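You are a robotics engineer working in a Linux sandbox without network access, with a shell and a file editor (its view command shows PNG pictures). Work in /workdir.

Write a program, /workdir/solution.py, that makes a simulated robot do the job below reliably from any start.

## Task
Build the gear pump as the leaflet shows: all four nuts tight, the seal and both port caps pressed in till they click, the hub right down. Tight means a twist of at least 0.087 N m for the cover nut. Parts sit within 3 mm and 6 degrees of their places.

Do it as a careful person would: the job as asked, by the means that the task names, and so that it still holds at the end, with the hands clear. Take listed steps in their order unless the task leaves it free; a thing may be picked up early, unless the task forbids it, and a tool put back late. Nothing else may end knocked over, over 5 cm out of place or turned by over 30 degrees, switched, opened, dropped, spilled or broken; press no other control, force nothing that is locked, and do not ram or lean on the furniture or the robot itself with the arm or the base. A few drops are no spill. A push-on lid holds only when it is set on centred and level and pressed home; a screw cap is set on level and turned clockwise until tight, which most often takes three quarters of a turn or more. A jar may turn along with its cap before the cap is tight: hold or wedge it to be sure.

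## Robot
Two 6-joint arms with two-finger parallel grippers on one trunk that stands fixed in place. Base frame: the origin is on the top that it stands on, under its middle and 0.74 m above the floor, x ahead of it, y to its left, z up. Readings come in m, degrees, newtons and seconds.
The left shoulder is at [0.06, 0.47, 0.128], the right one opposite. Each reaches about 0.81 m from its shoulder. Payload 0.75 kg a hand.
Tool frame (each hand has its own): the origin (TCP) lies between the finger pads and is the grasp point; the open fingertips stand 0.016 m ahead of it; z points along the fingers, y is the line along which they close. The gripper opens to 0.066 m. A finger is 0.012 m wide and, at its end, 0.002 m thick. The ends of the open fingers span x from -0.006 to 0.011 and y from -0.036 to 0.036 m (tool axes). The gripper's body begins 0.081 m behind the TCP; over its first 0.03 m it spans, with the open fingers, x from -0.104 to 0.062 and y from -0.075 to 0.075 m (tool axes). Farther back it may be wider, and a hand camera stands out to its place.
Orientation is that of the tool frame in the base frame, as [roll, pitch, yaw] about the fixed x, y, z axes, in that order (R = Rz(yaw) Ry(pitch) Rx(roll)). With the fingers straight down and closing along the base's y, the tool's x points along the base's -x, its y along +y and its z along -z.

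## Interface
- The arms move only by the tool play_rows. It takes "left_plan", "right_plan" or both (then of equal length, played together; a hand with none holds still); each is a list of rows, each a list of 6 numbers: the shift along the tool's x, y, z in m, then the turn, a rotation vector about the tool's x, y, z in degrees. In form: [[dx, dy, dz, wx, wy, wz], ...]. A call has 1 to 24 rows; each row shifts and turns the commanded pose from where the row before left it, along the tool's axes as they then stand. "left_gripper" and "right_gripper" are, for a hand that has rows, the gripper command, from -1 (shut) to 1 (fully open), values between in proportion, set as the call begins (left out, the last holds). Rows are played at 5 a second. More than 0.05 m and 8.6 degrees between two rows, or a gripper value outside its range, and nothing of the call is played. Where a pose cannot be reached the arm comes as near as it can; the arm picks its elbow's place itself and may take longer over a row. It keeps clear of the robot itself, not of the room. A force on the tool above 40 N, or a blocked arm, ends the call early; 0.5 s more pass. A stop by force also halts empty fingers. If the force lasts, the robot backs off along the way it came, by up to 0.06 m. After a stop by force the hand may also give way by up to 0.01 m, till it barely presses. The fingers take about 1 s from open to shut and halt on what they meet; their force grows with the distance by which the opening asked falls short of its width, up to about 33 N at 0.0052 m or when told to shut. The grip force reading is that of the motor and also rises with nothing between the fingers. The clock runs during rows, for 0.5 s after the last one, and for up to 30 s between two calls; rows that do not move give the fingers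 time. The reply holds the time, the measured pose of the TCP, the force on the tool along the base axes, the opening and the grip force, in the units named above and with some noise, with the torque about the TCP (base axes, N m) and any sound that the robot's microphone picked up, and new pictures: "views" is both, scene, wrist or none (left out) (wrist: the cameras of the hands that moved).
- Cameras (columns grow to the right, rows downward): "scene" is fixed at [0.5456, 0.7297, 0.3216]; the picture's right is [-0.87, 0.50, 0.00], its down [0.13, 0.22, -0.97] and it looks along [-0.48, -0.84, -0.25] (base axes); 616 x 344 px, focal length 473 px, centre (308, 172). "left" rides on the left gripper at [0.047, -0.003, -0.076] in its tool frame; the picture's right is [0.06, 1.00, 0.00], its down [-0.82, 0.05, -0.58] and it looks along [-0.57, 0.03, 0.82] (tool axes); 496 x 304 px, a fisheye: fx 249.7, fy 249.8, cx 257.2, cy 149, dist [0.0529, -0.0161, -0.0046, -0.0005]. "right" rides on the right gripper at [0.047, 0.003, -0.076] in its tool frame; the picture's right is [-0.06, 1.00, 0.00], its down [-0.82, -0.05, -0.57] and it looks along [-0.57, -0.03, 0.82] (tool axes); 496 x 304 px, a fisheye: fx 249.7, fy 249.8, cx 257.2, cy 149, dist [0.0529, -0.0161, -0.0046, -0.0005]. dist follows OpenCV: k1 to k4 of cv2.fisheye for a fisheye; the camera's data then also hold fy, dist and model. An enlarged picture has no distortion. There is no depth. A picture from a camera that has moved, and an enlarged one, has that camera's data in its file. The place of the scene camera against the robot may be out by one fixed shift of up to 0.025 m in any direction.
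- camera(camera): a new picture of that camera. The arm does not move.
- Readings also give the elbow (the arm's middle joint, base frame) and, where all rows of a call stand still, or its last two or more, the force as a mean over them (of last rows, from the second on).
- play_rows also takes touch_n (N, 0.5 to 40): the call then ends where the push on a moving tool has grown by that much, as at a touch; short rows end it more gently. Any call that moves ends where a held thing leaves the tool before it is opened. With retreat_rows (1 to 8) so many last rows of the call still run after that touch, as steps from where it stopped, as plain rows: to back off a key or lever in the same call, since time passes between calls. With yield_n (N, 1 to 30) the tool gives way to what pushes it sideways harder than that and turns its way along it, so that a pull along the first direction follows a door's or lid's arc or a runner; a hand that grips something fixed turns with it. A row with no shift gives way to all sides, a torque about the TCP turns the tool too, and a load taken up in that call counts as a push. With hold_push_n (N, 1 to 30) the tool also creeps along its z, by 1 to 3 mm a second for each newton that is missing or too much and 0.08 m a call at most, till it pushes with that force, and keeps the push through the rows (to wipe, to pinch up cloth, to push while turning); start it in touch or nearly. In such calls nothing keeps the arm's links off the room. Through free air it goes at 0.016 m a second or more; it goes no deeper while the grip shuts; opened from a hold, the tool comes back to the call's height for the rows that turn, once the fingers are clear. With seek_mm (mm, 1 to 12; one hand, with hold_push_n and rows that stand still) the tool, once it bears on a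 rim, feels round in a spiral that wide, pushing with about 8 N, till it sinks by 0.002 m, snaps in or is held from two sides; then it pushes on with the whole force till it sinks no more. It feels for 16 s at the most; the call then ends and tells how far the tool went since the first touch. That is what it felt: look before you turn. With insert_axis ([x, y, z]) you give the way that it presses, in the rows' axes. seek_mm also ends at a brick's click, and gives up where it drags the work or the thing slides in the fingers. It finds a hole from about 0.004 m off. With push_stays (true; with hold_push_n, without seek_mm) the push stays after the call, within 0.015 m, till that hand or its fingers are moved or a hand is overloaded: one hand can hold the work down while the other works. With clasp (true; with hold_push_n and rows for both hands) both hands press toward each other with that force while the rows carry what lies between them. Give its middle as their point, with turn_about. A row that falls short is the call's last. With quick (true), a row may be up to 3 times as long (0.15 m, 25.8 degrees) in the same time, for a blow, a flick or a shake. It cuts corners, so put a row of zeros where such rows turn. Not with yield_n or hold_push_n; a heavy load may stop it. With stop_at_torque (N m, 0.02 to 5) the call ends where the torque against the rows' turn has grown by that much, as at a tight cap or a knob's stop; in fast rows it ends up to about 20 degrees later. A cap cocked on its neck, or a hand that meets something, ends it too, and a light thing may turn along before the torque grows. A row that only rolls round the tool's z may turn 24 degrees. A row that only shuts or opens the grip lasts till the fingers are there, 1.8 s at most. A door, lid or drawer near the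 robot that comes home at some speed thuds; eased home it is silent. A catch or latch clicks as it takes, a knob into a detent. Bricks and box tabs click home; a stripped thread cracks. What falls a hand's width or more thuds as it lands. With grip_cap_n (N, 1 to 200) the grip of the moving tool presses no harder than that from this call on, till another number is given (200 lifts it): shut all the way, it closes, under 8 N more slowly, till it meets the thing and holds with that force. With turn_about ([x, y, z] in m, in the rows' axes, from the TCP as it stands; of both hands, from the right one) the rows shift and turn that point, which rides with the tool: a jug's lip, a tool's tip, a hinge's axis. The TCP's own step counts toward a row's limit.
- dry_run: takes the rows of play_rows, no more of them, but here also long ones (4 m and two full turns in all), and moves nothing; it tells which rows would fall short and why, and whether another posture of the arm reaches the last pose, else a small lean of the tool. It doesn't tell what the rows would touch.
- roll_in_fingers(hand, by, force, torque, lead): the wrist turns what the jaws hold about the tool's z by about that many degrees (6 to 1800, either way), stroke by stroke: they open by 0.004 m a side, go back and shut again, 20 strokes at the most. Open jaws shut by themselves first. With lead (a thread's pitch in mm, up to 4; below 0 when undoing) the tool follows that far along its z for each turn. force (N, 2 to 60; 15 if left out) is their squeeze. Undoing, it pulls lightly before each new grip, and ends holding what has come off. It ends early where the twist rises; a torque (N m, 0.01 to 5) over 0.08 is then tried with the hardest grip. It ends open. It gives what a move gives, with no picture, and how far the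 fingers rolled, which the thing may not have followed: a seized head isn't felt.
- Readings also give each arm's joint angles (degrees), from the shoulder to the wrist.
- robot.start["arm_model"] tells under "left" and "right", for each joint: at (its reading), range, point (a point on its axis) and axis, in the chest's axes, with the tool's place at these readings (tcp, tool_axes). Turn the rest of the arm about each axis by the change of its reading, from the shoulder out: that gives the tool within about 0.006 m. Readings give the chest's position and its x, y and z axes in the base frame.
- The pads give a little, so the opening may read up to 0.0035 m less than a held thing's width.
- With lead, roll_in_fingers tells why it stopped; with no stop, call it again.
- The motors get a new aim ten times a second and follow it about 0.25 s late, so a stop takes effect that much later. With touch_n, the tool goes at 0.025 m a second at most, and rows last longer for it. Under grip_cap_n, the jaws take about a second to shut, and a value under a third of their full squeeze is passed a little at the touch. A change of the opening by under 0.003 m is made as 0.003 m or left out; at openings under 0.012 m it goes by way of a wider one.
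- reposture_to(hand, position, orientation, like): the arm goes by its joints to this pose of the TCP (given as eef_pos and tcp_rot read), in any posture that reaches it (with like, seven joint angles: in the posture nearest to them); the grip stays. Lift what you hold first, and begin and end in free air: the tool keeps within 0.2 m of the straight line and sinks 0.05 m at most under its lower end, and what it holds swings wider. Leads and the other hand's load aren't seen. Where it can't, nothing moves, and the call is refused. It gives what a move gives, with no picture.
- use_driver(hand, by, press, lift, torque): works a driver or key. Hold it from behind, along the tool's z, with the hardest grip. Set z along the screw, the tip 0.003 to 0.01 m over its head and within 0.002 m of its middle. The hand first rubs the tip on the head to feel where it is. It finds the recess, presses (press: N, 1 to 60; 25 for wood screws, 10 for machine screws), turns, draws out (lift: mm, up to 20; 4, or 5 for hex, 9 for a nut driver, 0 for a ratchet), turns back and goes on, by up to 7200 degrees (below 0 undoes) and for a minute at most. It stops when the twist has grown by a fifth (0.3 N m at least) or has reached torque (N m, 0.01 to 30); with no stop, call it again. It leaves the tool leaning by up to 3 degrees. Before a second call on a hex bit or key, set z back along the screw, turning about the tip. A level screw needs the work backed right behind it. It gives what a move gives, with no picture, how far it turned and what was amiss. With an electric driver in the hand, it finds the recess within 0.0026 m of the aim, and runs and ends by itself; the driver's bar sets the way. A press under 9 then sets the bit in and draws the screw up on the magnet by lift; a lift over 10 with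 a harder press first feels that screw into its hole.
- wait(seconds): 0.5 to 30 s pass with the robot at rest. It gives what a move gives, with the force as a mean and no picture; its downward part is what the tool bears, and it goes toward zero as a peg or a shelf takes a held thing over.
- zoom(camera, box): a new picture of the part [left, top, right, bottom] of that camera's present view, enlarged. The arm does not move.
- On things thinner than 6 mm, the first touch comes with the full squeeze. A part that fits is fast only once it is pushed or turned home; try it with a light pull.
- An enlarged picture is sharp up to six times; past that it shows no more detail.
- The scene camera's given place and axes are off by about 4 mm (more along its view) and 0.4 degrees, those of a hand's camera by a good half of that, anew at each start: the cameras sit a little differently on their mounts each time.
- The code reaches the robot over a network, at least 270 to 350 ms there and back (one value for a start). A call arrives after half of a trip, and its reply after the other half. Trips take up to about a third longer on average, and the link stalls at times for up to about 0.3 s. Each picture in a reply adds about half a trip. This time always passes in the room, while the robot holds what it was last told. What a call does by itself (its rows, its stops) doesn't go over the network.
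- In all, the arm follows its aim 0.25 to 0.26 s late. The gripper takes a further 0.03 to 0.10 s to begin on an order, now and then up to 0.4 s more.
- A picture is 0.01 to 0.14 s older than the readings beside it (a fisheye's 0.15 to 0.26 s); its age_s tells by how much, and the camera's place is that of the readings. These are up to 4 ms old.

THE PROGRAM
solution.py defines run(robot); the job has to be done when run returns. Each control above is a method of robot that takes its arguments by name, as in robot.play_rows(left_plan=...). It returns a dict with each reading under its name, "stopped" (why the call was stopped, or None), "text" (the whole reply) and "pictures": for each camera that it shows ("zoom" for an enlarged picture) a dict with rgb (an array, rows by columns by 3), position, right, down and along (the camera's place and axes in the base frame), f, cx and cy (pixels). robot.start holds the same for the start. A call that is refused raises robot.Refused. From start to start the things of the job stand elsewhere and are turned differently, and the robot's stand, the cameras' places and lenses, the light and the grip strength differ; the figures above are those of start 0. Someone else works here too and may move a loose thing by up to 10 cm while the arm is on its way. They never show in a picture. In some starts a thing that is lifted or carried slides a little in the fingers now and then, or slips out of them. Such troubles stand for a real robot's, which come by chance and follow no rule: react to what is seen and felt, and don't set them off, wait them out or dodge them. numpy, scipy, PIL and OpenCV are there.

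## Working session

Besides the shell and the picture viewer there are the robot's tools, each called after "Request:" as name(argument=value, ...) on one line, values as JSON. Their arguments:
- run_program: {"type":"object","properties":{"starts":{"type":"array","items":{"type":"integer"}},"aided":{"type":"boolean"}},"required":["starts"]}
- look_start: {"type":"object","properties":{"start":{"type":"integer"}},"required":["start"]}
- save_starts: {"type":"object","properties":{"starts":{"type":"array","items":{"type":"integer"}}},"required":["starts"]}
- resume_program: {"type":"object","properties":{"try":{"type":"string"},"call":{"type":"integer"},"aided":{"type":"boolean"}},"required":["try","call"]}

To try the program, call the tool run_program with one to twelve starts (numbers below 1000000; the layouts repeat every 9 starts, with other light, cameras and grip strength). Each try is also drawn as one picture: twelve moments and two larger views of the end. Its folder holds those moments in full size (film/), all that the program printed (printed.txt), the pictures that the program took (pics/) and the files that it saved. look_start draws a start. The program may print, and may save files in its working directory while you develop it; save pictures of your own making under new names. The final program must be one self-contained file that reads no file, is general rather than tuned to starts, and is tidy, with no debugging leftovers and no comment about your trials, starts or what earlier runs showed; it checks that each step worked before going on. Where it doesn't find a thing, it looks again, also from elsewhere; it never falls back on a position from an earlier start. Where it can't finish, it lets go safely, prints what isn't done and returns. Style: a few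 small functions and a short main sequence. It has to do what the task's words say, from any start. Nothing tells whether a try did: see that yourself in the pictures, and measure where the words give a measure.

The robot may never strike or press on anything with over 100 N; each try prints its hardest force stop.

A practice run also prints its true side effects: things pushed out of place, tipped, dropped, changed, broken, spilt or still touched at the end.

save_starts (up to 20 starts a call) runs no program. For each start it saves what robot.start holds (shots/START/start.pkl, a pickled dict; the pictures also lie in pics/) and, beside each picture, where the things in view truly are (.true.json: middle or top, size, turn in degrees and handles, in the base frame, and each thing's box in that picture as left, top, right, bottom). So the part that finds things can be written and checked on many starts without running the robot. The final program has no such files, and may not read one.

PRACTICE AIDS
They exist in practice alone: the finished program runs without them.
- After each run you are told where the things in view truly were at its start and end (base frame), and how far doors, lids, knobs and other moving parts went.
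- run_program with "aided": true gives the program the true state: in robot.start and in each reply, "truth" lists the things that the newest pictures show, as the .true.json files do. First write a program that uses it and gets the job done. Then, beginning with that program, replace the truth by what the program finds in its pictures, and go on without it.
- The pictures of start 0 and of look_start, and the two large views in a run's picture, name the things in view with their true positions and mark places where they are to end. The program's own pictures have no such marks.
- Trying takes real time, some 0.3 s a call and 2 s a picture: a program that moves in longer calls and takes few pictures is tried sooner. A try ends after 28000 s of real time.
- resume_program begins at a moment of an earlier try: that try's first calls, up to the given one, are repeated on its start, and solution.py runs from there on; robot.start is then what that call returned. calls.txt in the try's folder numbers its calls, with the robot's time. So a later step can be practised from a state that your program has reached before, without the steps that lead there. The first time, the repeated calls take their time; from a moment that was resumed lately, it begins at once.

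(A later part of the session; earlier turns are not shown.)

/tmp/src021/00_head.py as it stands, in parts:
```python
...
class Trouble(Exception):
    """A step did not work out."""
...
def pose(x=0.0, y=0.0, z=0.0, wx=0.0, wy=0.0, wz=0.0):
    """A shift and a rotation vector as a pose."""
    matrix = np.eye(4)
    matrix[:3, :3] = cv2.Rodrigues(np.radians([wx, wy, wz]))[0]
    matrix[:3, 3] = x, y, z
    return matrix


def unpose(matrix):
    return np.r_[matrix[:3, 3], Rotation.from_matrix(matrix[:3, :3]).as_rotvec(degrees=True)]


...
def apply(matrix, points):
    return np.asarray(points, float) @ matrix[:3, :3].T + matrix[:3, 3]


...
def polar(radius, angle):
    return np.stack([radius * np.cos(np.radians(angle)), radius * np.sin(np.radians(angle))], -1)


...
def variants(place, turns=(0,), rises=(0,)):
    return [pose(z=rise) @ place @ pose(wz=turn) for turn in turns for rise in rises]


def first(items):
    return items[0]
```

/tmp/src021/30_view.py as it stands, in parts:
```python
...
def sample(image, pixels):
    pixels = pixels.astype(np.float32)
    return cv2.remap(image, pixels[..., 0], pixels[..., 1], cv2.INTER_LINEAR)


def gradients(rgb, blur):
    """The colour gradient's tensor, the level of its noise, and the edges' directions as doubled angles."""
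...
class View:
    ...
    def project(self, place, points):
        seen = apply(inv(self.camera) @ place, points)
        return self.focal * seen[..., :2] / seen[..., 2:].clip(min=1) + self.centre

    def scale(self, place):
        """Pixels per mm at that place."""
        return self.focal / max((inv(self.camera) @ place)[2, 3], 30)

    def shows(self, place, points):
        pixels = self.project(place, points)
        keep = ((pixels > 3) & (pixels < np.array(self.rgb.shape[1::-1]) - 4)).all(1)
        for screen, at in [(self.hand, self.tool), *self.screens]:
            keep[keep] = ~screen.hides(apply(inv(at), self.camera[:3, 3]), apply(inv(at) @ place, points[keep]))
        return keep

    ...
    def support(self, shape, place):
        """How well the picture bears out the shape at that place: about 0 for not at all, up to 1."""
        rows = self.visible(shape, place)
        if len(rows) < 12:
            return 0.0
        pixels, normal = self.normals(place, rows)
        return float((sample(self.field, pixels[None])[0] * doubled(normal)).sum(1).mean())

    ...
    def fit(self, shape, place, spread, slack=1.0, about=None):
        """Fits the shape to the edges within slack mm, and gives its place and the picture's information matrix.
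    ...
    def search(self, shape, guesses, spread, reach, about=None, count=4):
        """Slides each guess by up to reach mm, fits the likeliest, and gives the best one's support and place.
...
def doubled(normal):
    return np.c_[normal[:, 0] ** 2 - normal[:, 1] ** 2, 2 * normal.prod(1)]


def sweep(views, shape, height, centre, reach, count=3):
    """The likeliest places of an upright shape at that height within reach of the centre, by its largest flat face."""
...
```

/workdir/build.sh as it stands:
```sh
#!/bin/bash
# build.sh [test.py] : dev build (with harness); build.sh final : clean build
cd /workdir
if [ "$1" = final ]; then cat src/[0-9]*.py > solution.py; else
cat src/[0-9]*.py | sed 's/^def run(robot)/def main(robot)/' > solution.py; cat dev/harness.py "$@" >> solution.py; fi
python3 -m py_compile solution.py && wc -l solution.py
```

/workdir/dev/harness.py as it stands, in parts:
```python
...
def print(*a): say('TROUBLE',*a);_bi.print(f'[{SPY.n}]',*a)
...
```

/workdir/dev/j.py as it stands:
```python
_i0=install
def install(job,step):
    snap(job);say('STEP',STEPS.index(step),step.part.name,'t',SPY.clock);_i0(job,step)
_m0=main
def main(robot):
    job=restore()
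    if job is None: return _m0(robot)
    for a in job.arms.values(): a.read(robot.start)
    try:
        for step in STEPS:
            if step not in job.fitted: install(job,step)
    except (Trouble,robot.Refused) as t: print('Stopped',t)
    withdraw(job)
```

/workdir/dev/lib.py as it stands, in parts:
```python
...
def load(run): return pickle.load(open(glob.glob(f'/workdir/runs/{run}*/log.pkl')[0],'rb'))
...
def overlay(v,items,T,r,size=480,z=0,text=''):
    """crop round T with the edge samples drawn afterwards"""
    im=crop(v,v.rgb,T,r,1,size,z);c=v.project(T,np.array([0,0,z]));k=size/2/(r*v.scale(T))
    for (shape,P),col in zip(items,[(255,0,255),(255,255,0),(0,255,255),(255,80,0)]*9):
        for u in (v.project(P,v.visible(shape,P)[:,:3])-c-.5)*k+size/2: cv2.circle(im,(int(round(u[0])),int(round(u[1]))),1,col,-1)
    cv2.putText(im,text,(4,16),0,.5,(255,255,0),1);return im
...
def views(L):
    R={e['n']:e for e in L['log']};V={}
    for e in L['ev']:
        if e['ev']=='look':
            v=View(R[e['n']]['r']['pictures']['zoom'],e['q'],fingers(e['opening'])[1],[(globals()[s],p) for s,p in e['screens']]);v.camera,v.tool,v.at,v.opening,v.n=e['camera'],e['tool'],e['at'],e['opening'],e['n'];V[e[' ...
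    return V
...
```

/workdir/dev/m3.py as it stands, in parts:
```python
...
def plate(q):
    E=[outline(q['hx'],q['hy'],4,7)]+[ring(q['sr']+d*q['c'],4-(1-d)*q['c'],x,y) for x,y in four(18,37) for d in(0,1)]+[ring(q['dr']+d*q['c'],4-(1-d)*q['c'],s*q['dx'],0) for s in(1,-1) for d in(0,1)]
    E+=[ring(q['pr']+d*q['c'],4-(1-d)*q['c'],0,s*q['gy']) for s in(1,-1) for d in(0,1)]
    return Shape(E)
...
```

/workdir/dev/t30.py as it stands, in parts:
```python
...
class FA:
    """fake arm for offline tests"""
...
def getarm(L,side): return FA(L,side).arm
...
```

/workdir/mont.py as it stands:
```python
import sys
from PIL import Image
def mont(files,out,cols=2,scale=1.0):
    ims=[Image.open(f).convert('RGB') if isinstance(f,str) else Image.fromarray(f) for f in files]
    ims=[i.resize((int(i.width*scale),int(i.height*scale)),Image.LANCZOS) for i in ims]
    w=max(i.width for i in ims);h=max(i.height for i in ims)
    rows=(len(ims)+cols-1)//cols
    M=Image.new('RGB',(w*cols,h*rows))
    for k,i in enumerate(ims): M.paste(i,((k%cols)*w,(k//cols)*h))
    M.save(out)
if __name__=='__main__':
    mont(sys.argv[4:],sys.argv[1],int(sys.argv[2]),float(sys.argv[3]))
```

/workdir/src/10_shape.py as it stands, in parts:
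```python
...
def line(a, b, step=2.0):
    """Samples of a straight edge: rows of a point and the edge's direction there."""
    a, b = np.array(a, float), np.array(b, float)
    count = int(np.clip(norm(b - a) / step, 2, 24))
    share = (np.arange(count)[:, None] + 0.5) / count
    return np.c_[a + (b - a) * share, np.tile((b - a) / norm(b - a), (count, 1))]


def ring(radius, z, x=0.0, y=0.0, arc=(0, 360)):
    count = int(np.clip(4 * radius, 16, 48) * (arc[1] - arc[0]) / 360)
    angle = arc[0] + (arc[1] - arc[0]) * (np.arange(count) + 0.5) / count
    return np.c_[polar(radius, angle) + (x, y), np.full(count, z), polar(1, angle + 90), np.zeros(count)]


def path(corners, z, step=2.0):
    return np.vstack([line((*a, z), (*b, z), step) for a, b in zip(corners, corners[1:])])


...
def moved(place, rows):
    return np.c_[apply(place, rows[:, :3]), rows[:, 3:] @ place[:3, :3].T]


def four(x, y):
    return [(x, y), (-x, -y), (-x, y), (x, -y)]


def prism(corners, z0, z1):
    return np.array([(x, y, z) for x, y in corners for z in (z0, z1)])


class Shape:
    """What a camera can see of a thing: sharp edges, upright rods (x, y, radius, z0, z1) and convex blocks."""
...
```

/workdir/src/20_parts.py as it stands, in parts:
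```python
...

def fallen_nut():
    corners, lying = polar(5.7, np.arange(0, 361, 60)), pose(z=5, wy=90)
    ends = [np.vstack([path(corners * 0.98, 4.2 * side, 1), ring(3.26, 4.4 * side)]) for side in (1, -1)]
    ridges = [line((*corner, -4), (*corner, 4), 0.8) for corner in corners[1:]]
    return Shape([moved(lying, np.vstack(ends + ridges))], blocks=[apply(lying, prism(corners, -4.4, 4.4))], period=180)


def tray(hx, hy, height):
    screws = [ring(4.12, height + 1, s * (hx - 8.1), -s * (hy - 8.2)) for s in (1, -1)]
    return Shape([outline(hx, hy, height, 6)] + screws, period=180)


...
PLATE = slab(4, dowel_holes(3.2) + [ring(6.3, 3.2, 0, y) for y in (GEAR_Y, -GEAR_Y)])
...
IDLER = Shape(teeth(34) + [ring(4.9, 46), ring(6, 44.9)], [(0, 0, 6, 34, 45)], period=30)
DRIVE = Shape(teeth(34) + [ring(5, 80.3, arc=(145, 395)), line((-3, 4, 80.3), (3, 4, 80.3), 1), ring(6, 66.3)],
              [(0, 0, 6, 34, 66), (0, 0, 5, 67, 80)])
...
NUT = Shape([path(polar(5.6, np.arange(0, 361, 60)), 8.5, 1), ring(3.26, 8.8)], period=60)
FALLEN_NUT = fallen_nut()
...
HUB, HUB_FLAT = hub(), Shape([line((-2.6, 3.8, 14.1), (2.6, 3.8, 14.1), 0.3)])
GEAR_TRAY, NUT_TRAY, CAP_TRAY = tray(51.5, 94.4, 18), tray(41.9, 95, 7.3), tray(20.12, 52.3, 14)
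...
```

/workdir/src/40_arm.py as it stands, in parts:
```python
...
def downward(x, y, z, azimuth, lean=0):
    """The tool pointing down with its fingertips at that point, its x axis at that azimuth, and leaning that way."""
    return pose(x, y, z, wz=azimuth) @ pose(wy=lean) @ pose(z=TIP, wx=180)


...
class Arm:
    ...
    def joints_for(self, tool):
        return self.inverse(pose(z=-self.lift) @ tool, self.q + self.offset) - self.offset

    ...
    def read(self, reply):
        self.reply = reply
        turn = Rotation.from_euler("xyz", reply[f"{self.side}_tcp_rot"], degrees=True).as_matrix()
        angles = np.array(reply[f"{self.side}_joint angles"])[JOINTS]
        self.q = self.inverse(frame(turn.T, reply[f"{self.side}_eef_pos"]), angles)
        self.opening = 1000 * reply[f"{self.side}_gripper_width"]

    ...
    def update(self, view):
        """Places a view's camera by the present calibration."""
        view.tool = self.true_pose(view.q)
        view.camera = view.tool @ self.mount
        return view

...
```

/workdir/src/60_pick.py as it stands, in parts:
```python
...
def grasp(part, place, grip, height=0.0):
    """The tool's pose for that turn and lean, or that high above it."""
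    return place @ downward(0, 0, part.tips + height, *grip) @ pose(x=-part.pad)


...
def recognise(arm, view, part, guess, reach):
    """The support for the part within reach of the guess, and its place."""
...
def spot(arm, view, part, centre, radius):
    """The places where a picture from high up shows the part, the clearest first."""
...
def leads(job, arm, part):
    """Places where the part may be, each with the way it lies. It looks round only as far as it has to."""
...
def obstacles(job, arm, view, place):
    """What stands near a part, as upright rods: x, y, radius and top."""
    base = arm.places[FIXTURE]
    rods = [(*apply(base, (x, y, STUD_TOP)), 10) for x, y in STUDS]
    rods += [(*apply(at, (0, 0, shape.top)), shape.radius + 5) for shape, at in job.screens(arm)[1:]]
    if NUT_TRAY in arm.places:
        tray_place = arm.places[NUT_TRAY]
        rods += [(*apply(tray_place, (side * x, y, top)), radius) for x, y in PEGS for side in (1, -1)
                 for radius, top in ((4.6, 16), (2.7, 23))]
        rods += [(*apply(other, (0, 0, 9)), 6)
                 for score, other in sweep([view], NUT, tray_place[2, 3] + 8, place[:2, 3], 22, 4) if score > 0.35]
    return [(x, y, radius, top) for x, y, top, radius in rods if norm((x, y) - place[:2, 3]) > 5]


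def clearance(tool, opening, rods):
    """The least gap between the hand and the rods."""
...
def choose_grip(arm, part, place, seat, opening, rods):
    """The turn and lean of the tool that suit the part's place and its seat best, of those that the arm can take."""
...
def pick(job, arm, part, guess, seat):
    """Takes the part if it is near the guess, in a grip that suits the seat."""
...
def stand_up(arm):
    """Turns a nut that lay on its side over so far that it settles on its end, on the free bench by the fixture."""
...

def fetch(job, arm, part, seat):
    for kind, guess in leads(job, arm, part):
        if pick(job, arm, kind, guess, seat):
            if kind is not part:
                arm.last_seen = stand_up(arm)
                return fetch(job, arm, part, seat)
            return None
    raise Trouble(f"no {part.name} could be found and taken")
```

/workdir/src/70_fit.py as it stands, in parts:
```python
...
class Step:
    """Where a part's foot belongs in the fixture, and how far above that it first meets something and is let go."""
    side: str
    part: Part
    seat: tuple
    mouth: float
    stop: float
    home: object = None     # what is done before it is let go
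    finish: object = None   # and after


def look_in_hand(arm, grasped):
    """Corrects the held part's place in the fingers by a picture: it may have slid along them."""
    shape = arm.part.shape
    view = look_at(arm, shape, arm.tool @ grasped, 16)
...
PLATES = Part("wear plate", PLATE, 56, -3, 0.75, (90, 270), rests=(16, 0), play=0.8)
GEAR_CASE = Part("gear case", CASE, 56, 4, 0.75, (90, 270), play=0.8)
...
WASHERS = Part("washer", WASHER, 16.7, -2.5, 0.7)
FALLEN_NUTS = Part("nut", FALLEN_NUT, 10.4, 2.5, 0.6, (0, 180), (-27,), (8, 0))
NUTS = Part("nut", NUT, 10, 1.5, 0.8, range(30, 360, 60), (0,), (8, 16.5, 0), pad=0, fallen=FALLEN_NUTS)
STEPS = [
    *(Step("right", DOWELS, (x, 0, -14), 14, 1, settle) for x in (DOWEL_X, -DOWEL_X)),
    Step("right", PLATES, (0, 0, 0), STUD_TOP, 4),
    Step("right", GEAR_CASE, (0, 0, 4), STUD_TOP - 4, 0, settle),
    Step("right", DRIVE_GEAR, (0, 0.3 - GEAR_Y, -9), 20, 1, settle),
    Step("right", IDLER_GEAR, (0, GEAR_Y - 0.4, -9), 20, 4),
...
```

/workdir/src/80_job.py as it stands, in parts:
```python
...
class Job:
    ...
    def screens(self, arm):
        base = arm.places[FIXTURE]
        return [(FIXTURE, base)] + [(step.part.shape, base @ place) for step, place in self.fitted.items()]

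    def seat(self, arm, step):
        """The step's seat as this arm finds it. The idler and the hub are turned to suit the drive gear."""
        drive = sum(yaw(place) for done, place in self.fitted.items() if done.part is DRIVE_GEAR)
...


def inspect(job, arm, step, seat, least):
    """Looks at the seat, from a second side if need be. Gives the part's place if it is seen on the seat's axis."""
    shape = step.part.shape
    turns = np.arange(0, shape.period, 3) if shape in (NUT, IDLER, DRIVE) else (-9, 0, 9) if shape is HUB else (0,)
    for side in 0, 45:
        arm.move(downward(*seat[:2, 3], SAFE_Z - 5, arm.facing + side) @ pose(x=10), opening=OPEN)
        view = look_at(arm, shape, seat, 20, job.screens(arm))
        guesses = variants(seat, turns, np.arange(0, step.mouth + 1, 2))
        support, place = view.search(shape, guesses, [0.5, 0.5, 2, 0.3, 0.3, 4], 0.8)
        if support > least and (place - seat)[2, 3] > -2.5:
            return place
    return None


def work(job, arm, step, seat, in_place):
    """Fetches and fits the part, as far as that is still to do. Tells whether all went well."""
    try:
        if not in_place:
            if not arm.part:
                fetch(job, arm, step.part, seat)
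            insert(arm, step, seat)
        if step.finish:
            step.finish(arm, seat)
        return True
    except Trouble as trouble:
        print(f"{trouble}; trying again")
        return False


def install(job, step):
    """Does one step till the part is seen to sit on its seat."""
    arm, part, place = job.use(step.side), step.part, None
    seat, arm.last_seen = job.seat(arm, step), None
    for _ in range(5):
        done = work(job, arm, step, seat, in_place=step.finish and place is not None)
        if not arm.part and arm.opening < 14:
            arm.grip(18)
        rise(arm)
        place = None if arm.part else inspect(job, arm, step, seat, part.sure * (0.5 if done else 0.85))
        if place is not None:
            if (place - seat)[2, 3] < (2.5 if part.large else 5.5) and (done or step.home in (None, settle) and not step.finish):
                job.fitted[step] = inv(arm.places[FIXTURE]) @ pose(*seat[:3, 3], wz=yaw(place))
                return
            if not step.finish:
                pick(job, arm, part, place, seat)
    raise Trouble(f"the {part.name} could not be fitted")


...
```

View /tmp/b.png

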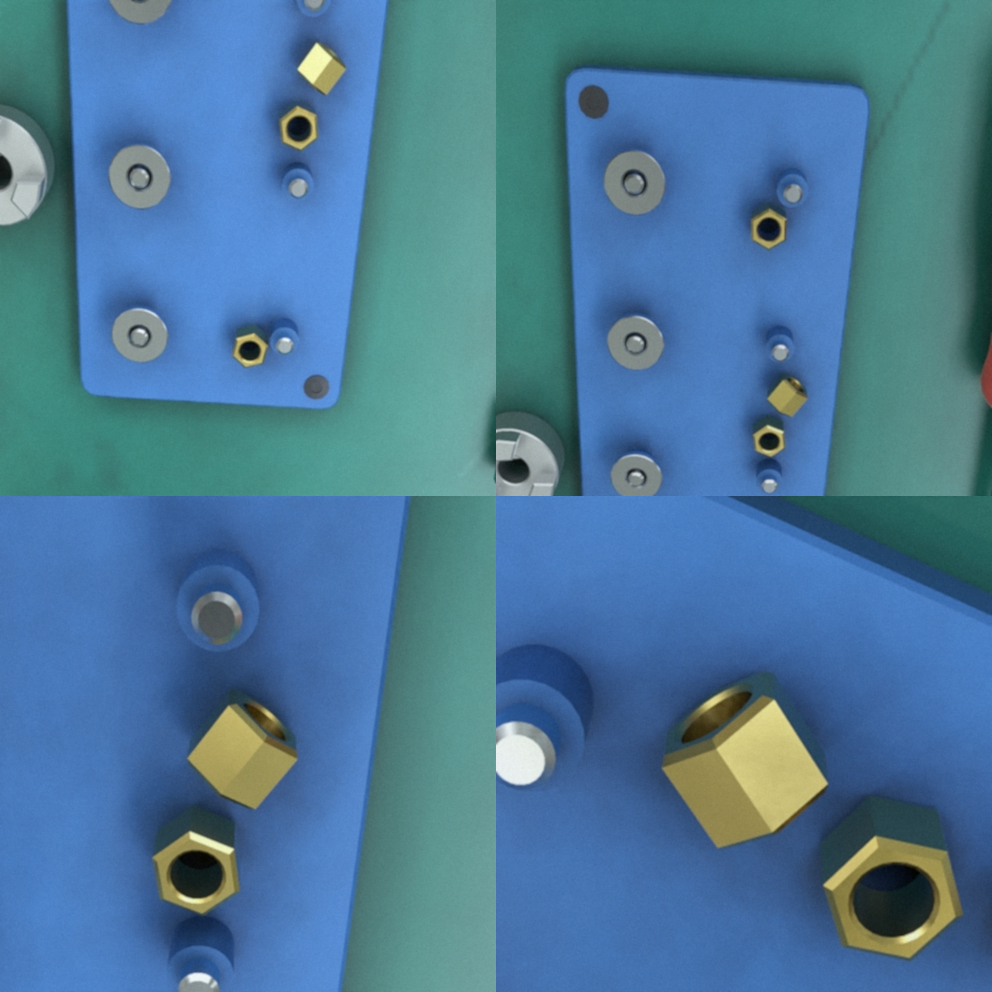

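```bash
cd /workdir/dev && cat > t31.py <<'EOF'
from t30 import *
L=load('024_start3');V=views(L);arm=getarm(L,'left')
def fn(r=5.7,h=4.2,hr=4.0,ringz=4.4,upper=False,rings=True):
    corners, lying = polar(r, np.arange(0, 361, 60)), pose(z=5, wy=90)
    ends = [np.vstack([path(corners * 0.98, h * side, 1)]+[ring(3.26, ringz * side)]*rings) for side in (1, -1)]
    ridges = [line((*corner, -hr), (*corner, hr), 0.8) for corner in corners[1:]]
    E=moved(lying, np.vstack(ends + ridges))
    if upper: E=E[E[:,2]>upper]
    return Shape([E], blocks=[apply(lying, prism(corners, -4.4, 4.4))], period=180)
P=pose(165.9,245.6,8,wz=56)
ims=[]
for S in fn(),fn(upper=5):
    for n in 22,24,30,32:
        v=arm.update(V[n]);p=v.fit(S,P,[3,3,.4,.2,.2,8],1.5)[0];ims.append(overlay(v,[(S,p)],p,9,300,5,f'{n} {v.support(S,p):.2f}'))
    for n,y in (22,-47),(24,47):
        v=V[n];c=apply(arm.places[NUT_TRAY],(10,y,0))[:2]
        print([(round(float(s),2),np.round(unpose(p)[[0,1,5]]).tolist()) for s,p in sweep([v],S,8,c,75,6)])
mont(ims,'/tmp/a.png',4)
EOF
python3 t31.py
```

```text
[(0.37, [152.0, 165.0, 84.0]), (0.37, [162.0, 230.0, 88.0]), (0.32, [87.0, 216.0, 100.0]), (0.32, [176.0, 155.0, 92.0]), (0.29, [105.0, 167.0, 96.0]), (0.28, [161.0, 222.0, 100.0])]
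[(0.4, [157.0, 297.0, 92.0]), (0.39, [162.0, 229.0, 96.0]), (0.32, [87.0, 214.0, 96.0]), (0.31, [161.0, 308.0, 0.0]), (0.31, [106.0, 326.0, 92.0]), (0.3, [78.0, 213.0, 8.0])]
[(0.37, [152.0, 165.0, 84.0]), (0.37, [162.0, 230.0, 88.0]), (0.32, [87.0, 216.0, 100.0]), (0.32, [176.0, 155.0, 92.0]), (0.29, [105.0, 167.0, 96.0]), (0.28, [161.0, 222.0, 100.0])]
[(0.4, [157.0, 297.0, 92.0]), (0.39, [162.0, 229.0, 96.0]), (0.32, [87.0, 214.0, 96.0]), (0.31, [161.0, 308.0, 0.0]), (0.31, [106.0, 326.0, 92.0]), (0.3, [78.0, 213.0, 8.0])]
```

View /tmp/a.png

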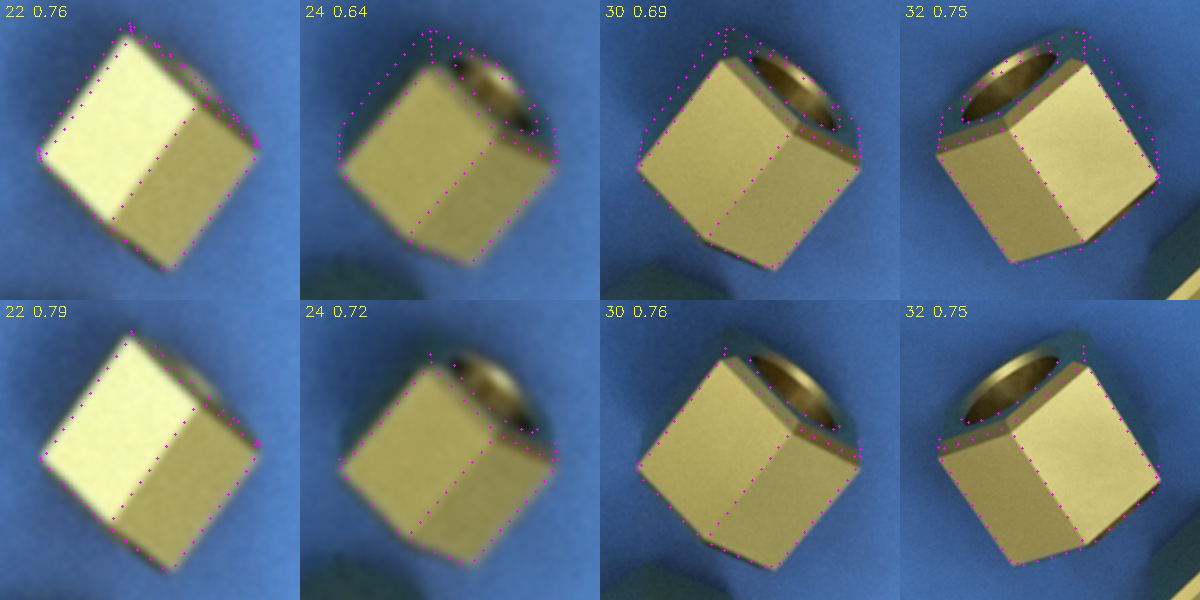

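```bash
cd /workdir && python3 - <<'EOF'
p='src/20_parts.py';s=open(p).read()
a=s.index('def fallen_nut():');b=s.index('def tray(')
s=s[:a]+'''def fallen_nut():
    """The two upper faces of a nut that lies on its side, with its axis along x."""
    eaves = [(4.9, 7.85), (0, 10.7), (-4.9, 7.85)]
    ends = [line((x, *a), (x, *b), 0.6) for x in (4.15, -4.15) for a, b in zip(eaves, eaves[1:])]
    return Shape(ends + [line((-4, *eave), (4, *eave), 0.6) for eave in eaves], period=180)


'''+s[b:]
open(p,'w').write(s)
EOF
cd dev; python3 t30.py | grep -v "rest\|True"; python3 - <<'EOF'
from t30 import *
import itertools
for k in range(9):
    L=load(f'024_start{k}');V=views(L);arm=getarm(L,'left')
    ns=[n for n in V if 20<n<28][:2]
    for n,y in zip(ns,(-47,47)):
        v=arm.update(V[n]);c=apply(arm.places[NUT_TRAY],(10,y,0))[:2]
        FALLEN_NUTS.sure=0.45
        print(k,n,*[[(*np.round(p[:3,3]).astype(int).tolist(),round(v.support(kind.shape,p),2)) for p in spot(arm,v,kind,c,75)] for kind in (NUTS,FALLEN_NUTS)])
EOF
```

```text
{'a': array([110.6,  13.7,  29.4,   0. ,   0. ,  -0. ]), 'b': array([140.6, 238.6,  -0. ,   0. ,   0. ,   0. ])}
22 False [] 2.6
24 False [] 2.8
30 False 0 0.31 [161.4 232.2   0.   -0.   -0.    4.3]
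30 False 45 0.79 [165.9 245.7   8.1  -0.   -0.   53.7]
30 False 90 0.79 [165.9 245.7   8.1  -0.   -0.   58.3]
30 False 135 0.44 [164.6 243.3  -0.   -0.    0.  144.5]
32 False 0 0.21 [165.3 238.5   8.    0.    0.   -4. ]
32 False 45 0.89 [165.9 245.6   8.1   0.1  -0.   54.5]
32 False 90 0.32 [166.1 242.8   0.1  -0.    0.   76.4]
32 False 135 0.37 [166.9 244.7   7.9   0.   -0.  146.9]
0 22 [(184, 221, 0, 0.98), (162, 177, 8, 0.96)] []
0 24 [(157, 312, 8, 0.96), (159, 275, 17, 0.96), (184, 218, 0, 0.95)] []
1 22 [(153, 237, 0, 0.97), (132, 173, 17, 0.96), (161, 213, 17, 0.95)] []
1 24 [(152, 243, 17, 0.96), (154, 269, 17, 0.96)] [(155, 266, 8, 0.46)]
2 22 [(161, 237, 8, 0.97), (181, 198, 17, 0.97)] []
2 24 [(187, 309, 0, 0.97), (175, 283, 8, 0.97), (161, 241, 17, 0.96)] [(176, 280, 0, 0.49), (161, 236, 8, 0.47)]
3 22 [(162, 230, 8, 0.98), (152, 166, 8, 0.96)] []
3 24 [(157, 294, 0, 0.96), (161, 234, 16, 0.96)] [(162, 221, 8, 0.46)]
4 22 [(184, 233, 1, 0.97), (171, 176, 17, 0.92)] [(171, 169, 1, 0.49)]
4 24 [(178, 279, 1, 0.97), (184, 231, 1, 0.97), (168, 314, 17, 0.94)] [(169, 310, 0, 0.48), (177, 279, 0, 0.48)]
5 22 [(151, 255, 1, 0.98), (165, 225, 1, 0.98), (151, 175, 9, 0.97)] [(151, 172, 1, 0.46)]
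5 24 [(172, 303, 1, 0.98), (166, 226, 9, 0.97), (152, 256, 9, 0.96)] []
6 22 [(161, 226, 9, 0.97), (167, 166, 18, 0.92)] [(221, 120, 9, 0.65)]
6 24 [(183, 278, 9, 0.97), (155, 288, 1, 0.97), (161, 231, 18, 0.96)] [(155, 288, 1, 0.5)]
7 21 [(185, 239, 0, 0.97), (181, 180, 0, 0.97), (160, 212, 8, 0.97)] []
7 23 [(176, 294, 0, 0.97), (186, 236, 0, 0.96)] []
8 22 [(166, 228, 0, 0.97), (163, 168, 17, 0.92)] []
8 24 [(169, 274, 8, 0.97), (150, 301, 8, 0.96), (165, 230, 8, 0.96)] []
```

```bash
cd /workdir/dev && python3 - <<'EOF'
from t30 import *
L=load('024_start3');V=views(L);arm=getarm(L,'left')
S=FALLEN_NUT;levels=S.edges[:,2];face = levels[(abs(levels[:, None] - levels) < 1.6).dot(norm(S.edges[:, :2], axis=1) ** 2).argmax()];print(face,(abs(levels-face)<1.6).mean(),S.radius)
for n,y in (22,-47),(24,47):
    v=arm.update(V[n]);c=apply(arm.places[NUT_TRAY],(10,y,0))[:2]
    print([(round(float(s),2),np.round(unpose(p)[[0,1,5]]).tolist()) for s,p in sweep([v],S,8,c,75,12)])
    print([(round(float(s),2),np.round(unpose(p)[[0,1,5]]).tolist()) for s,p in sweep([v],S,8,(166,245.6),3,2)])
    print(v.scale(pose(166,245,8)),v.camera[:3,3])
EOF
```

```text
9.274999999999999 1.0 6.216013767720743
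[(0.37, [176.0, 156.0, 88.0]), (0.37, [152.0, 169.0, 0.0]), (0.36, [161.0, 233.0, 8.0]), (0.32, [161.0, 217.0, 0.0]), (0.32, [88.0, 217.0, 8.0]), (0.31, [161.0, 222.0, 0.0]), (0.3, [161.0, 228.0, 0.0]), (0.29, [118.0, 218.0, 4.0]), (0.29, [122.0, 169.0, 92.0]), (0.28, [153.0, 165.0, 8.0]), (0.28, [105.0, 216.0, 84.0]), (0.28, [105.0, 169.0, 92.0])]
[(0.16, [167.0, 245.0, 64.0]), (0.12, [171.0, 243.0, 64.0])]
3.7083063851381706 [145.66 288.64 311.72]
[(0.38, [78.0, 215.0, 8.0]), (0.32, [88.0, 216.0, 8.0]), (0.32, [161.0, 233.0, 0.0]), (0.32, [155.0, 299.0, 8.0]), (0.32, [78.0, 219.0, 4.0]), (0.31, [79.0, 230.0, 176.0]), (0.31, [106.0, 327.0, 92.0]), (0.31, [78.0, 224.0, 0.0]), (0.3, [162.0, 309.0, 4.0]), (0.3, [161.0, 229.0, 0.0]), (0.3, [121.0, 214.0, 88.0]), (0.3, [119.0, 223.0, 8.0])]
[(0.11, [167.0, 248.0, 96.0]), (0.11, [164.0, 245.0, 0.0])]
3.095134665319033 [146.52 376.07 313.38]
```

```bash
cd /workdir/dev && python3 - <<'EOF'
from t30 import *
L=load('024_start3');V=views(L);arm=getarm(L,'left')
v=arm.update(V[22]);S=FALLEN_NUT
cell=.35;ticks=np.arange(-20,20,cell);grid=np.dstack([*np.meshgrid(ticks+166,ticks+245.6),np.full((len(ticks),)*2,17.3)])
shown=v.shows(np.eye(4),grid.reshape(-1,3)).reshape(grid.shape[:2]);print(shown.mean())
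im=sample(v.rgb,v.project(np.eye(4),grid));f=gradients(im,.7)[2]
big=cv2.resize(im,None,fx=4,fy=4)
for u in apply(pose(166,245.6,8,wz=56),S.edges[:,:3]): cv2.circle(big,tuple(np.rint((u[:2]-(146,225.6))/cell*4+2).astype(int).tolist()),1,(255,0,255),-1)
mont([big,cv2.resize(np.dstack([128+127*f,shown*255]).astype(np.uint8),None,fx=4,fy=4)],'/tmp/a.png',2)
EOF
```

```text
0.8699432892249528
```

View /tmp/a.png

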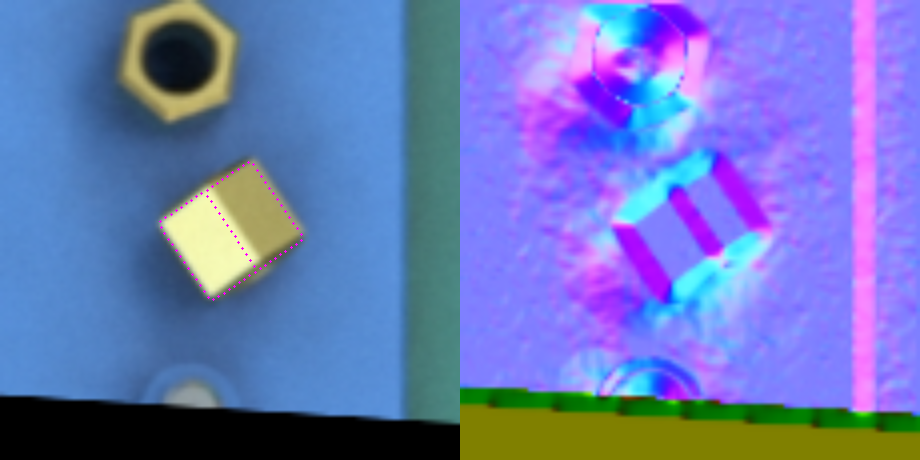

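```bash
cd /workdir && python3 - <<'EOF'
p='src/30_view.py';s=open(p).read()
s=s.replace("2 * normal.prod(1)]\n\n\ndef sweep","2 * normal[:, 0] * normal[:, 1]]\n\n\ndef sweep")
open(p,'w').write(s)
EOF
grep -n "def doubled" -A2 src/30_view.py; cd dev; python3 - <<'EOF'
from t30 import *
for k in range(9):
    L=load(f'024_start{k}');V=views(L);arm=getarm(L,'left')
    ns=[n for n in V if 20<n<28][:2]
    for n,y in zip(ns,(-47,47)):
        v=arm.update(V[n]);c=apply(arm.places[NUT_TRAY],(10,y,0))[:2]
        FALLEN_NUTS.sure=0.55
        print(k,n,*[[(*np.round(p[:3,3]).astype(int).tolist(),round(v.support(kind.shape,p),2)) for p in spot(arm,v,kind,c,75)] for kind in (NUTS,FALLEN_NUTS)],*[np.array([s for s,p in sweep([v],S,8,c,75,5)]) for S in (NUT,FALLEN_NUT)])
EOF
```

```text
117:def doubled(normal):
118-    return np.c_[normal[:, 0] ** 2 - normal[:, 1] ** 2, 2 * normal[:, 0] * normal[:, 1]]
119-
0 22 [(184, 221, 0, 0.98), (162, 177, 8, 0.96)] [] [0.95 0.93 0.55 0.48 0.43] [0.39 0.38 0.35 0.32 0.32]
0 24 [(157, 312, 8, 0.96), (159, 275, 17, 0.96), (184, 218, 0, 0.95)] [] [0.92 0.92 0.92 0.52 0.41] [0.38 0.37 0.36 0.35 0.34]
1 22 [(153, 237, 0, 0.97), (132, 173, 17, 0.96), (161, 213, 17, 0.95)] [] [0.93 0.92 0.88 0.56 0.43] [0.42 0.39 0.37 0.37 0.35]
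1 24 [(152, 243, 17, 0.96), (154, 269, 17, 0.96)] [] [0.92 0.92 0.53 0.52 0.48] [0.39 0.37 0.36 0.35 0.33]
2 22 [(161, 237, 8, 0.97), (181, 198, 17, 0.97)] [] [0.94 0.92 0.57 0.5  0.5 ] [0.39 0.35 0.35 0.35 0.31]
2 24 [(187, 309, 0, 0.97), (175, 283, 8, 0.97), (161, 241, 17, 0.96)] [] [0.94 0.93 0.92 0.55 0.5 ] [0.39 0.39 0.35 0.35 0.34]
3 22 [(162, 230, 8, 0.98), (152, 166, 8, 0.96)] [(167, 244, 0, 0.89)] [0.95 0.93 0.66 0.48 0.47] [0.72 0.57 0.41 0.41 0.4 ]
3 24 [(157, 294, 0, 0.96), (161, 234, 16, 0.96)] [(167, 242, 0, 0.82)] [0.94 0.93 0.57 0.57 0.53] [0.61 0.42 0.38 0.37 0.37]
4 22 [(184, 233, 1, 0.97), (171, 176, 17, 0.92)] [] [0.93 0.85 0.6  0.55 0.43] [0.39 0.38 0.35 0.34 0.33]
4 24 [(178, 279, 1, 0.97), (184, 231, 1, 0.97), (168, 314, 17, 0.94)] [] [0.94 0.94 0.87 0.57 0.47] [0.4  0.39 0.37 0.37 0.34]
5 22 [(165, 225, 1, 0.98), (151, 175, 9, 0.97)] [] [0.95 0.94 0.57 0.52 0.49] [0.41 0.35 0.34 0.33 0.32]
5 24 [(172, 303, 1, 0.98), (166, 226, 9, 0.97), (152, 256, 9, 0.96)] [] [0.95 0.93 0.93 0.54 0.48] [0.38 0.37 0.36 0.36 0.35]
6 22 [(161, 226, 9, 0.97), (167, 166, 18, 0.92)] [(221, 120, 9, 0.64)] [0.93 0.82 0.62 0.59 0.42] [0.4  0.38 0.36 0.36 0.35]
6 24 [(183, 278, 9, 0.97), (155, 288, 1, 0.97), (161, 231, 18, 0.96)] [] [0.93 0.93 0.92 0.59 0.58] [0.39 0.39 0.37 0.36 0.35]
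7 21 [(185, 239, 0, 0.97), (181, 180, 0, 0.97), (160, 212, 8, 0.97)] [] [0.95 0.94 0.94 0.59 0.45] [0.38 0.36 0.36 0.36 0.34]
7 23 [(176, 294, 0, 0.97), (186, 236, 0, 0.96)] [] [0.94 0.91 0.54 0.54 0.47] [0.39 0.38 0.35 0.34 0.32]
8 22 [(166, 228, 0, 0.97), (163, 168, 17, 0.92)] [] [0.94 0.84 0.63 0.45 0.45] [0.38 0.38 0.36 0.34 0.33]
8 24 [(169, 274, 8, 0.97), (150, 303, 17, 0.96), (165, 230, 8, 0.96)] [] [0.93 0.92 0.92 0.6  0.47] [0.39 0.38 0.36 0.35 0.35]
```

```bash
cd /workdir && python3 - <<'EOF'
p='src/60_pick.py';s=open(p).read()
s=s.replace("""        rods += [(*apply(other, (0, 0, 9)), 6)
                 for score, other in sweep([view], NUT, tray_place[2, 3] + 8, place[:2, 3], 22, 4) if score > 0.35]
""","""        rods += [(*apply(other, (0, 0, shape.top)), shape.radius) for shape, least in ((NUT, 0.7), (FALLEN_NUT, 0.55))
                 for score, other in sweep([view], shape, tray_place[2, 3] + 8, place[:2, 3], 22) if score > least]
""")
s=s.replace('FALLEN_NUT, 10.4, 2.5, 0.6,','FALLEN_NUT, 10.4, 2.5, 0.7,')
open(p,'w').write(s)
p='src/70_fit.py';s=open(p).read()
s=s.replace('FALLEN_NUT, 10.4, 2.5, 0.6,','FALLEN_NUT, 10.4, 2.5, 0.7,')
open(p,'w').write(s)
EOF
cd dev; grep PLATE ../runs/024_start3/trace.txt | cut -c1-200; python3 - <<'EOF'
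from t30 import *
L=load('024_start3');V=views(L);arm=getarm(L,'right');ims=[]
v=arm.update(V[115]);t=time.time();r=spot(arm,v,PLATES,(140,-120),230);print(time.time()-t)
for p in r: print(unpose(p),v.support(PLATE,p));ims.append(overlay(v,[(PLATE,p)],p,70,400,2,f'{v.support(PLATE,p):.2f}'))
g=min(r,key=lambda p:abs(p[1,3]+184))
for n in 117,119,122:
    v=arm.update(V[n]);t=time.time();s,p=recognise(arm,v,PLATES,g,10);print(n,s,unpose(p),np.degrees(np.arccos(p[2,2])),time.time()-t);ims.append(overlay(v,[(PLATE,p)],p,70,400,2,f'{n} {s:.2f}'))
    print('  corners z',apply(p,[(x,y,0) for x,y in four(28,47)])[:,2])
mont(ims,'/tmp/a.png',3)
for part in GEAR_CASE,:
    v=V[115];print([unpose(p) for p in spot(arm,v,part,(140,-120),230)])
EOF
```

```text
PLATE {'name': 'wear plate', 'centre': [0.157, -0.184, 0.017], 'size': [0.094, 0.056, 0.004], 'yaw': 89.0, 'tilt': 17, 'foot_top_z': [0.005, 0.028]}
3.237025022506714
[ 151.36 -183.86   11.58    0.04   -0.01   -0.62] 0.9159623277367229
117 0.9750323555286478 [ 151.11 -184.16   14.07    2.12  -15.89   -0.91] 16.032162237842716 0.9709422588348389
  corners z [23.55  4.59  8.24 19.9 ]
119 0.9774070365476911 [ 151.57 -184.2    13.95    2.01  -16.24   -0.99] 16.365309293184698 0.8553147315979004
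  corners z [23.51  4.38  7.87 20.03]
122 0.965991489673593 [ 150.85 -184.39   14.35    1.66  -16.21   -1.05] 16.291884265650772 0.9231967926025391
  corners z [23.63  5.08  8.01 20.69]
[array([ 242.11, -119.06,    0.38,    0.  ,   -0.01,    8.64])]
```

View /tmp/a.png

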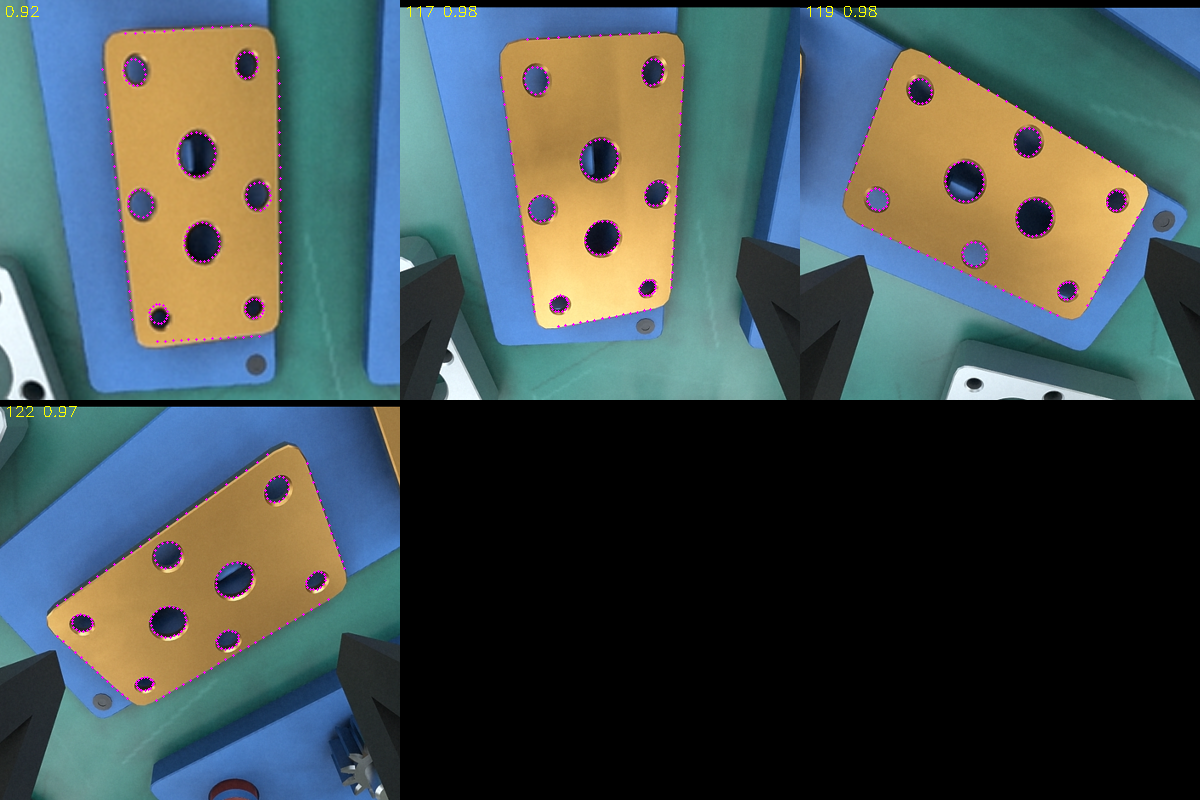

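```bash
cd /workdir/dev && cat > t32.py <<'EOF'
from lib import *
import re
for run in sys.argv[1:]:
    L=load(run);V=views(L);T=open(glob.glob(f'/workdir/runs/{run}*/trace.txt')[0]).read()
    steps=[];
    for blk in T.split('\nSTEP ')[1:]:
        k=int(blk.split()[0]);ns=[int(m) for m in re.findall(r'\n  (\d+) look',blk)];steps.append((k,ns[-1]))
    for k,n in steps:
        v=V[n]
        if not v.screens: continue
        base=v.screens[0][1];out=[]
        for j in range(k,min(k+5,20)):
            step=STEPS[j];shape=step.part.shape;seat=base@pose(*step.seat)
            if j>k and (j<12 or k<11) and step.seat[2]>STEPS[k].seat[2]+25: continue
            turns = np.arange(0, shape.period, 3) if shape in (NUT, IDLER, DRIVE) else (-9, 0, 9) if shape is HUB else (0,)
            if not v.shows(seat,np.array([[0,0,shape.top]])).all() and not step.part.large: continue
            if j==k+1: v.screens=v.screens+[(STEPS[k].part.shape,base@pose(*STEPS[k].seat))]
            s,p=v.search(shape,variants(seat,turns,np.arange(0,step.mouth+1,2)),[.5,.5,2,.3,.3,4],.8)
            out.append(f'{j}:{step.part.name[:6]} {s:.2f}/{step.part.sure} z{(p-seat)[2,3]:.1f}')
        print(k,n,' | '.join(out))
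EOF
python3 t32.py 021_start4 021_start8
```

```text
0 69 0:dowel 0.68/0.4 z3.1 | 2:wear p 0.70/0.75 z0.6 | 3:gear c 0.21/0.75 z7.6 | 4:drive  0.13/0.5 z16.7
1 90 1:dowel 0.69/0.4 z0.2 | 2:wear p 0.62/0.75 z0.0 | 3:gear c 0.17/0.75 z9.1 | 4:drive  0.14/0.5 z8.2 | 5:idler  0.08/0.5 z14.1
2 116 2:wear p 0.82/0.75 z0.0 | 3:gear c 0.25/0.75 z32.2 | 4:drive  0.12/0.5 z19.5 | 5:idler  0.07/0.5 z20.0 | 6:wear p 0.23/0.75 z27.8
3 145 3:gear c 0.82/0.75 z0.2 | 4:drive  0.15/0.5 z-0.2 | 5:idler  0.05/0.5 z9.2 | 6:wear p 0.58/0.75 z-2.6 | 7:front  0.13/0.75 z12.2
4 171 4:drive  0.72/0.5 z1.6 | 5:idler  0.09/0.5 z5.7
5 192 5:idler  0.74/0.5 z1.1
6 227 6:wear p 0.75/0.75 z0.5 | 7:front  0.14/0.75 z3.1
7 257 7:front  0.84/0.75 z0.4
8 277 
9 296 
10 315 
11 335 
12 449 
13 553 
14 672 16:red ca 0.22/0.45 z0.0
15 800 19:hub 0.25/0.6 z0.5
16 832 16:red ca 0.69/0.45 z2.5 | 19:hub 0.22/0.6 z0.6
17 860 17:blue c 0.60/0.45 z2.2 | 19:hub 0.20/0.6 z0.3
0 71 0:dowel 0.79/0.4 z3.2 | 2:wear p 0.80/0.75 z-0.2 | 3:gear c 0.18/0.75 z33.9 | 4:drive  0.14/0.5 z20.1
1 91 1:dowel 0.83/0.4 z1.8 | 2:wear p 0.74/0.75 z-1.1 | 3:gear c 0.24/0.75 z6.6 | 4:drive  0.22/0.5 z4.6 | 5:idler  0.08/0.5 z4.1
2 115 2:wear p 0.85/0.75 z-0.3 | 3:gear c 0.18/0.75 z9.5 | 4:drive  0.14/0.5 z16.1 | 5:idler  0.07/0.5 z14.7 | 6:wear p 0.15/0.75 z20.4
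3 148 3:gear c 0.89/0.75 z0.2 | 4:drive  0.15/0.5 z0.2 | 5:idler  0.04/0.5 z7.5 | 6:wear p 0.60/0.75 z-4.1 | 7:front  0.12/0.75 z14.2
4 173 4:drive  0.77/0.5 z-0.1 | 5:idler  0.06/0.5 z5.8
5 197 5:idler  0.75/0.5 z1.4
6 223 6:wear p 0.81/0.75 z0.4 | 7:front  0.16/0.75 z4.3
7 264 7:front  0.85/0.75 z0.7
8 293 
9 322 
10 341 
11 374 
12 485 
13 588 
14 714 16:red ca 0.25/0.45 z0.2
15 834 19:hub 0.24/0.6 z-1.6
16 900 16:red ca 0.77/0.45 z1.5 | 19:hub 0.31/0.6 z-1.5
17 924 17:blue c 0.70/0.45 z1.8 | 19:hub 0.20/0.6 z-1.0
```

```bash
cd /workdir/dev && python3 - <<'EOF'
from lib import *
import re
for run in '021_start0','021_start4','021_start5','021_start8','020_start4','020_start5':
    L=load(run);V=views(L);T=open(glob.glob(f'/workdir/runs/{run}*/trace.txt')[0]).read();out=[]
    for blk in T.split('\nSTEP ')[1:9]:
        k=int(blk.split()[0]);ns=[int(m) for m in re.findall(r'\n  (\d+) look',blk)];v=V[ns[-1]]
        if not v.screens or k in(0,1,4,5): continue
        seat=v.screens[0][1]@pose(*STEPS[k].seat);z=STEPS[k].part.shape.top
        c=np.median(sample(v.rgb,v.project(seat,[[(x,y,z) for x,y in four(22,18)+four(6,38)]]))[0],axis=0);out.append((k,c.astype(int).tolist(),round(c[0]/c[2],2)))
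    print(run,out)
EOF
```

```text
021_start0 []
021_start4 [(2, [150, 103, 50], np.float64(2.97)), (3, [139, 135, 124], np.float64(1.12)), (6, [148, 102, 48], np.float64(3.09)), (7, [84, 79, 71], np.float64(1.18))]
021_start5 [(2, [204, 144, 74], np.float64(2.74)), (3, [203, 196, 186], np.float64(1.09)), (6, [214, 152, 77], np.float64(2.76)), (7, [94, 87, 80], np.float64(1.18))]
021_start8 [(2, [211, 151, 79], np.float64(2.68)), (3, [193, 187, 181], np.float64(1.07)), (6, [192, 138, 71], np.float64(2.69)), (7, [95, 92, 91], np.float64(1.05))]
020_start4 []
020_start5 []
```

```bash
cd /workdir && python3 - <<'EOF'
p='src/60_pick.py';s=open(p).read()
a=s.index('def fetch(')
s=s[:a]+'''def fetch(job, arm, part, seat):
    """Finds and takes the part, unless the hand has it. One that lies on its side is stood up first."""
    for _ in range(4):
        if not arm.part and not any(pick(job, arm, kind, guess, seat) for kind, guess in leads(job, arm, part)):
            break
        if arm.part is part:
            return
        arm.last_seen = stand_up(arm)
    raise Trouble(f"no {part.name} could be found and taken")


'''
open(p,'w').write(s)
p='src/70_fit.py';s=open(p).read()
s=s.replace('''    finish: object = None   # and after
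''','''    finish: object = None   # and after

    @property
    def needs_force(self):
        return self.home is press or self.finish is not None
''')
open(p,'w').write(s)
p='src/80_job.py';s=open(p).read()
s=s.replace('''            if not arm.part:
                fetch(job, arm, step.part, seat)
''','''            fetch(job, arm, step.part, seat)
''')
s=s.replace("(done or step.home in (None, settle) and not step.finish)","(done or not step.needs_force)")
s=s.replace('''def inspect(job''','''def bronze(view, place):
    """Whether the layer at that place has the colour of a wear plate."""
    red, _, blue = np.median(sample(view.rgb, view.project(place, [[(x, y, 4) for x, y in four(22, 18) + four(6, 38)]]))[0], 0)
    return red > 1.8 * blue


def inspect(job''')
s=s.replace("if support > least and (place - seat)[2, 3] > -2.5:","if support > least and (place - seat)[2, 3] > -2.5 and (shape is not PLATE or bronze(view, place)):")
open(p,'w').write(s)
EOF
./build.sh dev/j.py; cd dev; python3 - <<'EOF'
from t30 import *
L=load('024_start3');V=views(L);F=FA(L,'left');arm=F.arm;job=F.job;job.fitted={}
class R:
    def dry_run(s,**k): return dict(text='ok')
arm.robot=R();arm.part=None
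v=arm.update(V[30])
for kind,p in (FALLEN_NUTS,pose(165.9,245.6,8,wz=55)),(NUTS,pose(161.6,230.4,8,wz=41)):
    t=time.time();rods=obstacles(job,arm,v,p);print([np.round(r,1).tolist() for r in rods if norm(r[:2]-p[:2,3])<30],time.time()-t)
    print([(g,round(float(clearance(grasp(kind,p,(g,kind.leans[0])),17.4,rods)),1)) for g in kind.grips])
    t=time.time();print(choose_grip(arm,kind,p,pose(130,50,81),17.4,rods),time.time()-t)
t=time.time();print(choose_grip(arm,STEPS[19].part,pose(30,300,0,wz=41),pose(115,0,87),41,rods),time.time()-t)
for az in 0,20,45,-20:
  print(az,arm.joints_for(downward(163,111,4,az,38)))
EOF
```

```text
1318 solution.py
[[162.6, 261.6, 4.6, 16.0], [162.6, 261.6, 2.7, 23.0], [161.3, 230.9, 5.3, 16.8]] 0.20359230041503906
[(0, -0.0), (180, -2.5)]
(0, -27) 0.017690658569335938
[[162.6, 215.6, 4.6, 16.0], [162.6, 215.6, 2.7, 23.0], [165.9, 245.6, 6.2, 18.7]] 0.18317246437072754
[(30, 4.0), (90, -5.1), (150, -4.1), (210, 0.7), (270, -2.5), (330, -5.6)]
(30, 0) 0.016422748565673828
(60, 0) 0.10541749000549316
0 [  56.68   29.02   99.85   31.52   75.66 -138.44]
20 [  53.98   23.13  110.59   40.38   64.11 -130.45]
45 [  53.37   15.47  124.03   53.69   48.01 -122.05]
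-20 [  60.59   34.23   90.13   23.23   85.63 -147.82]
```

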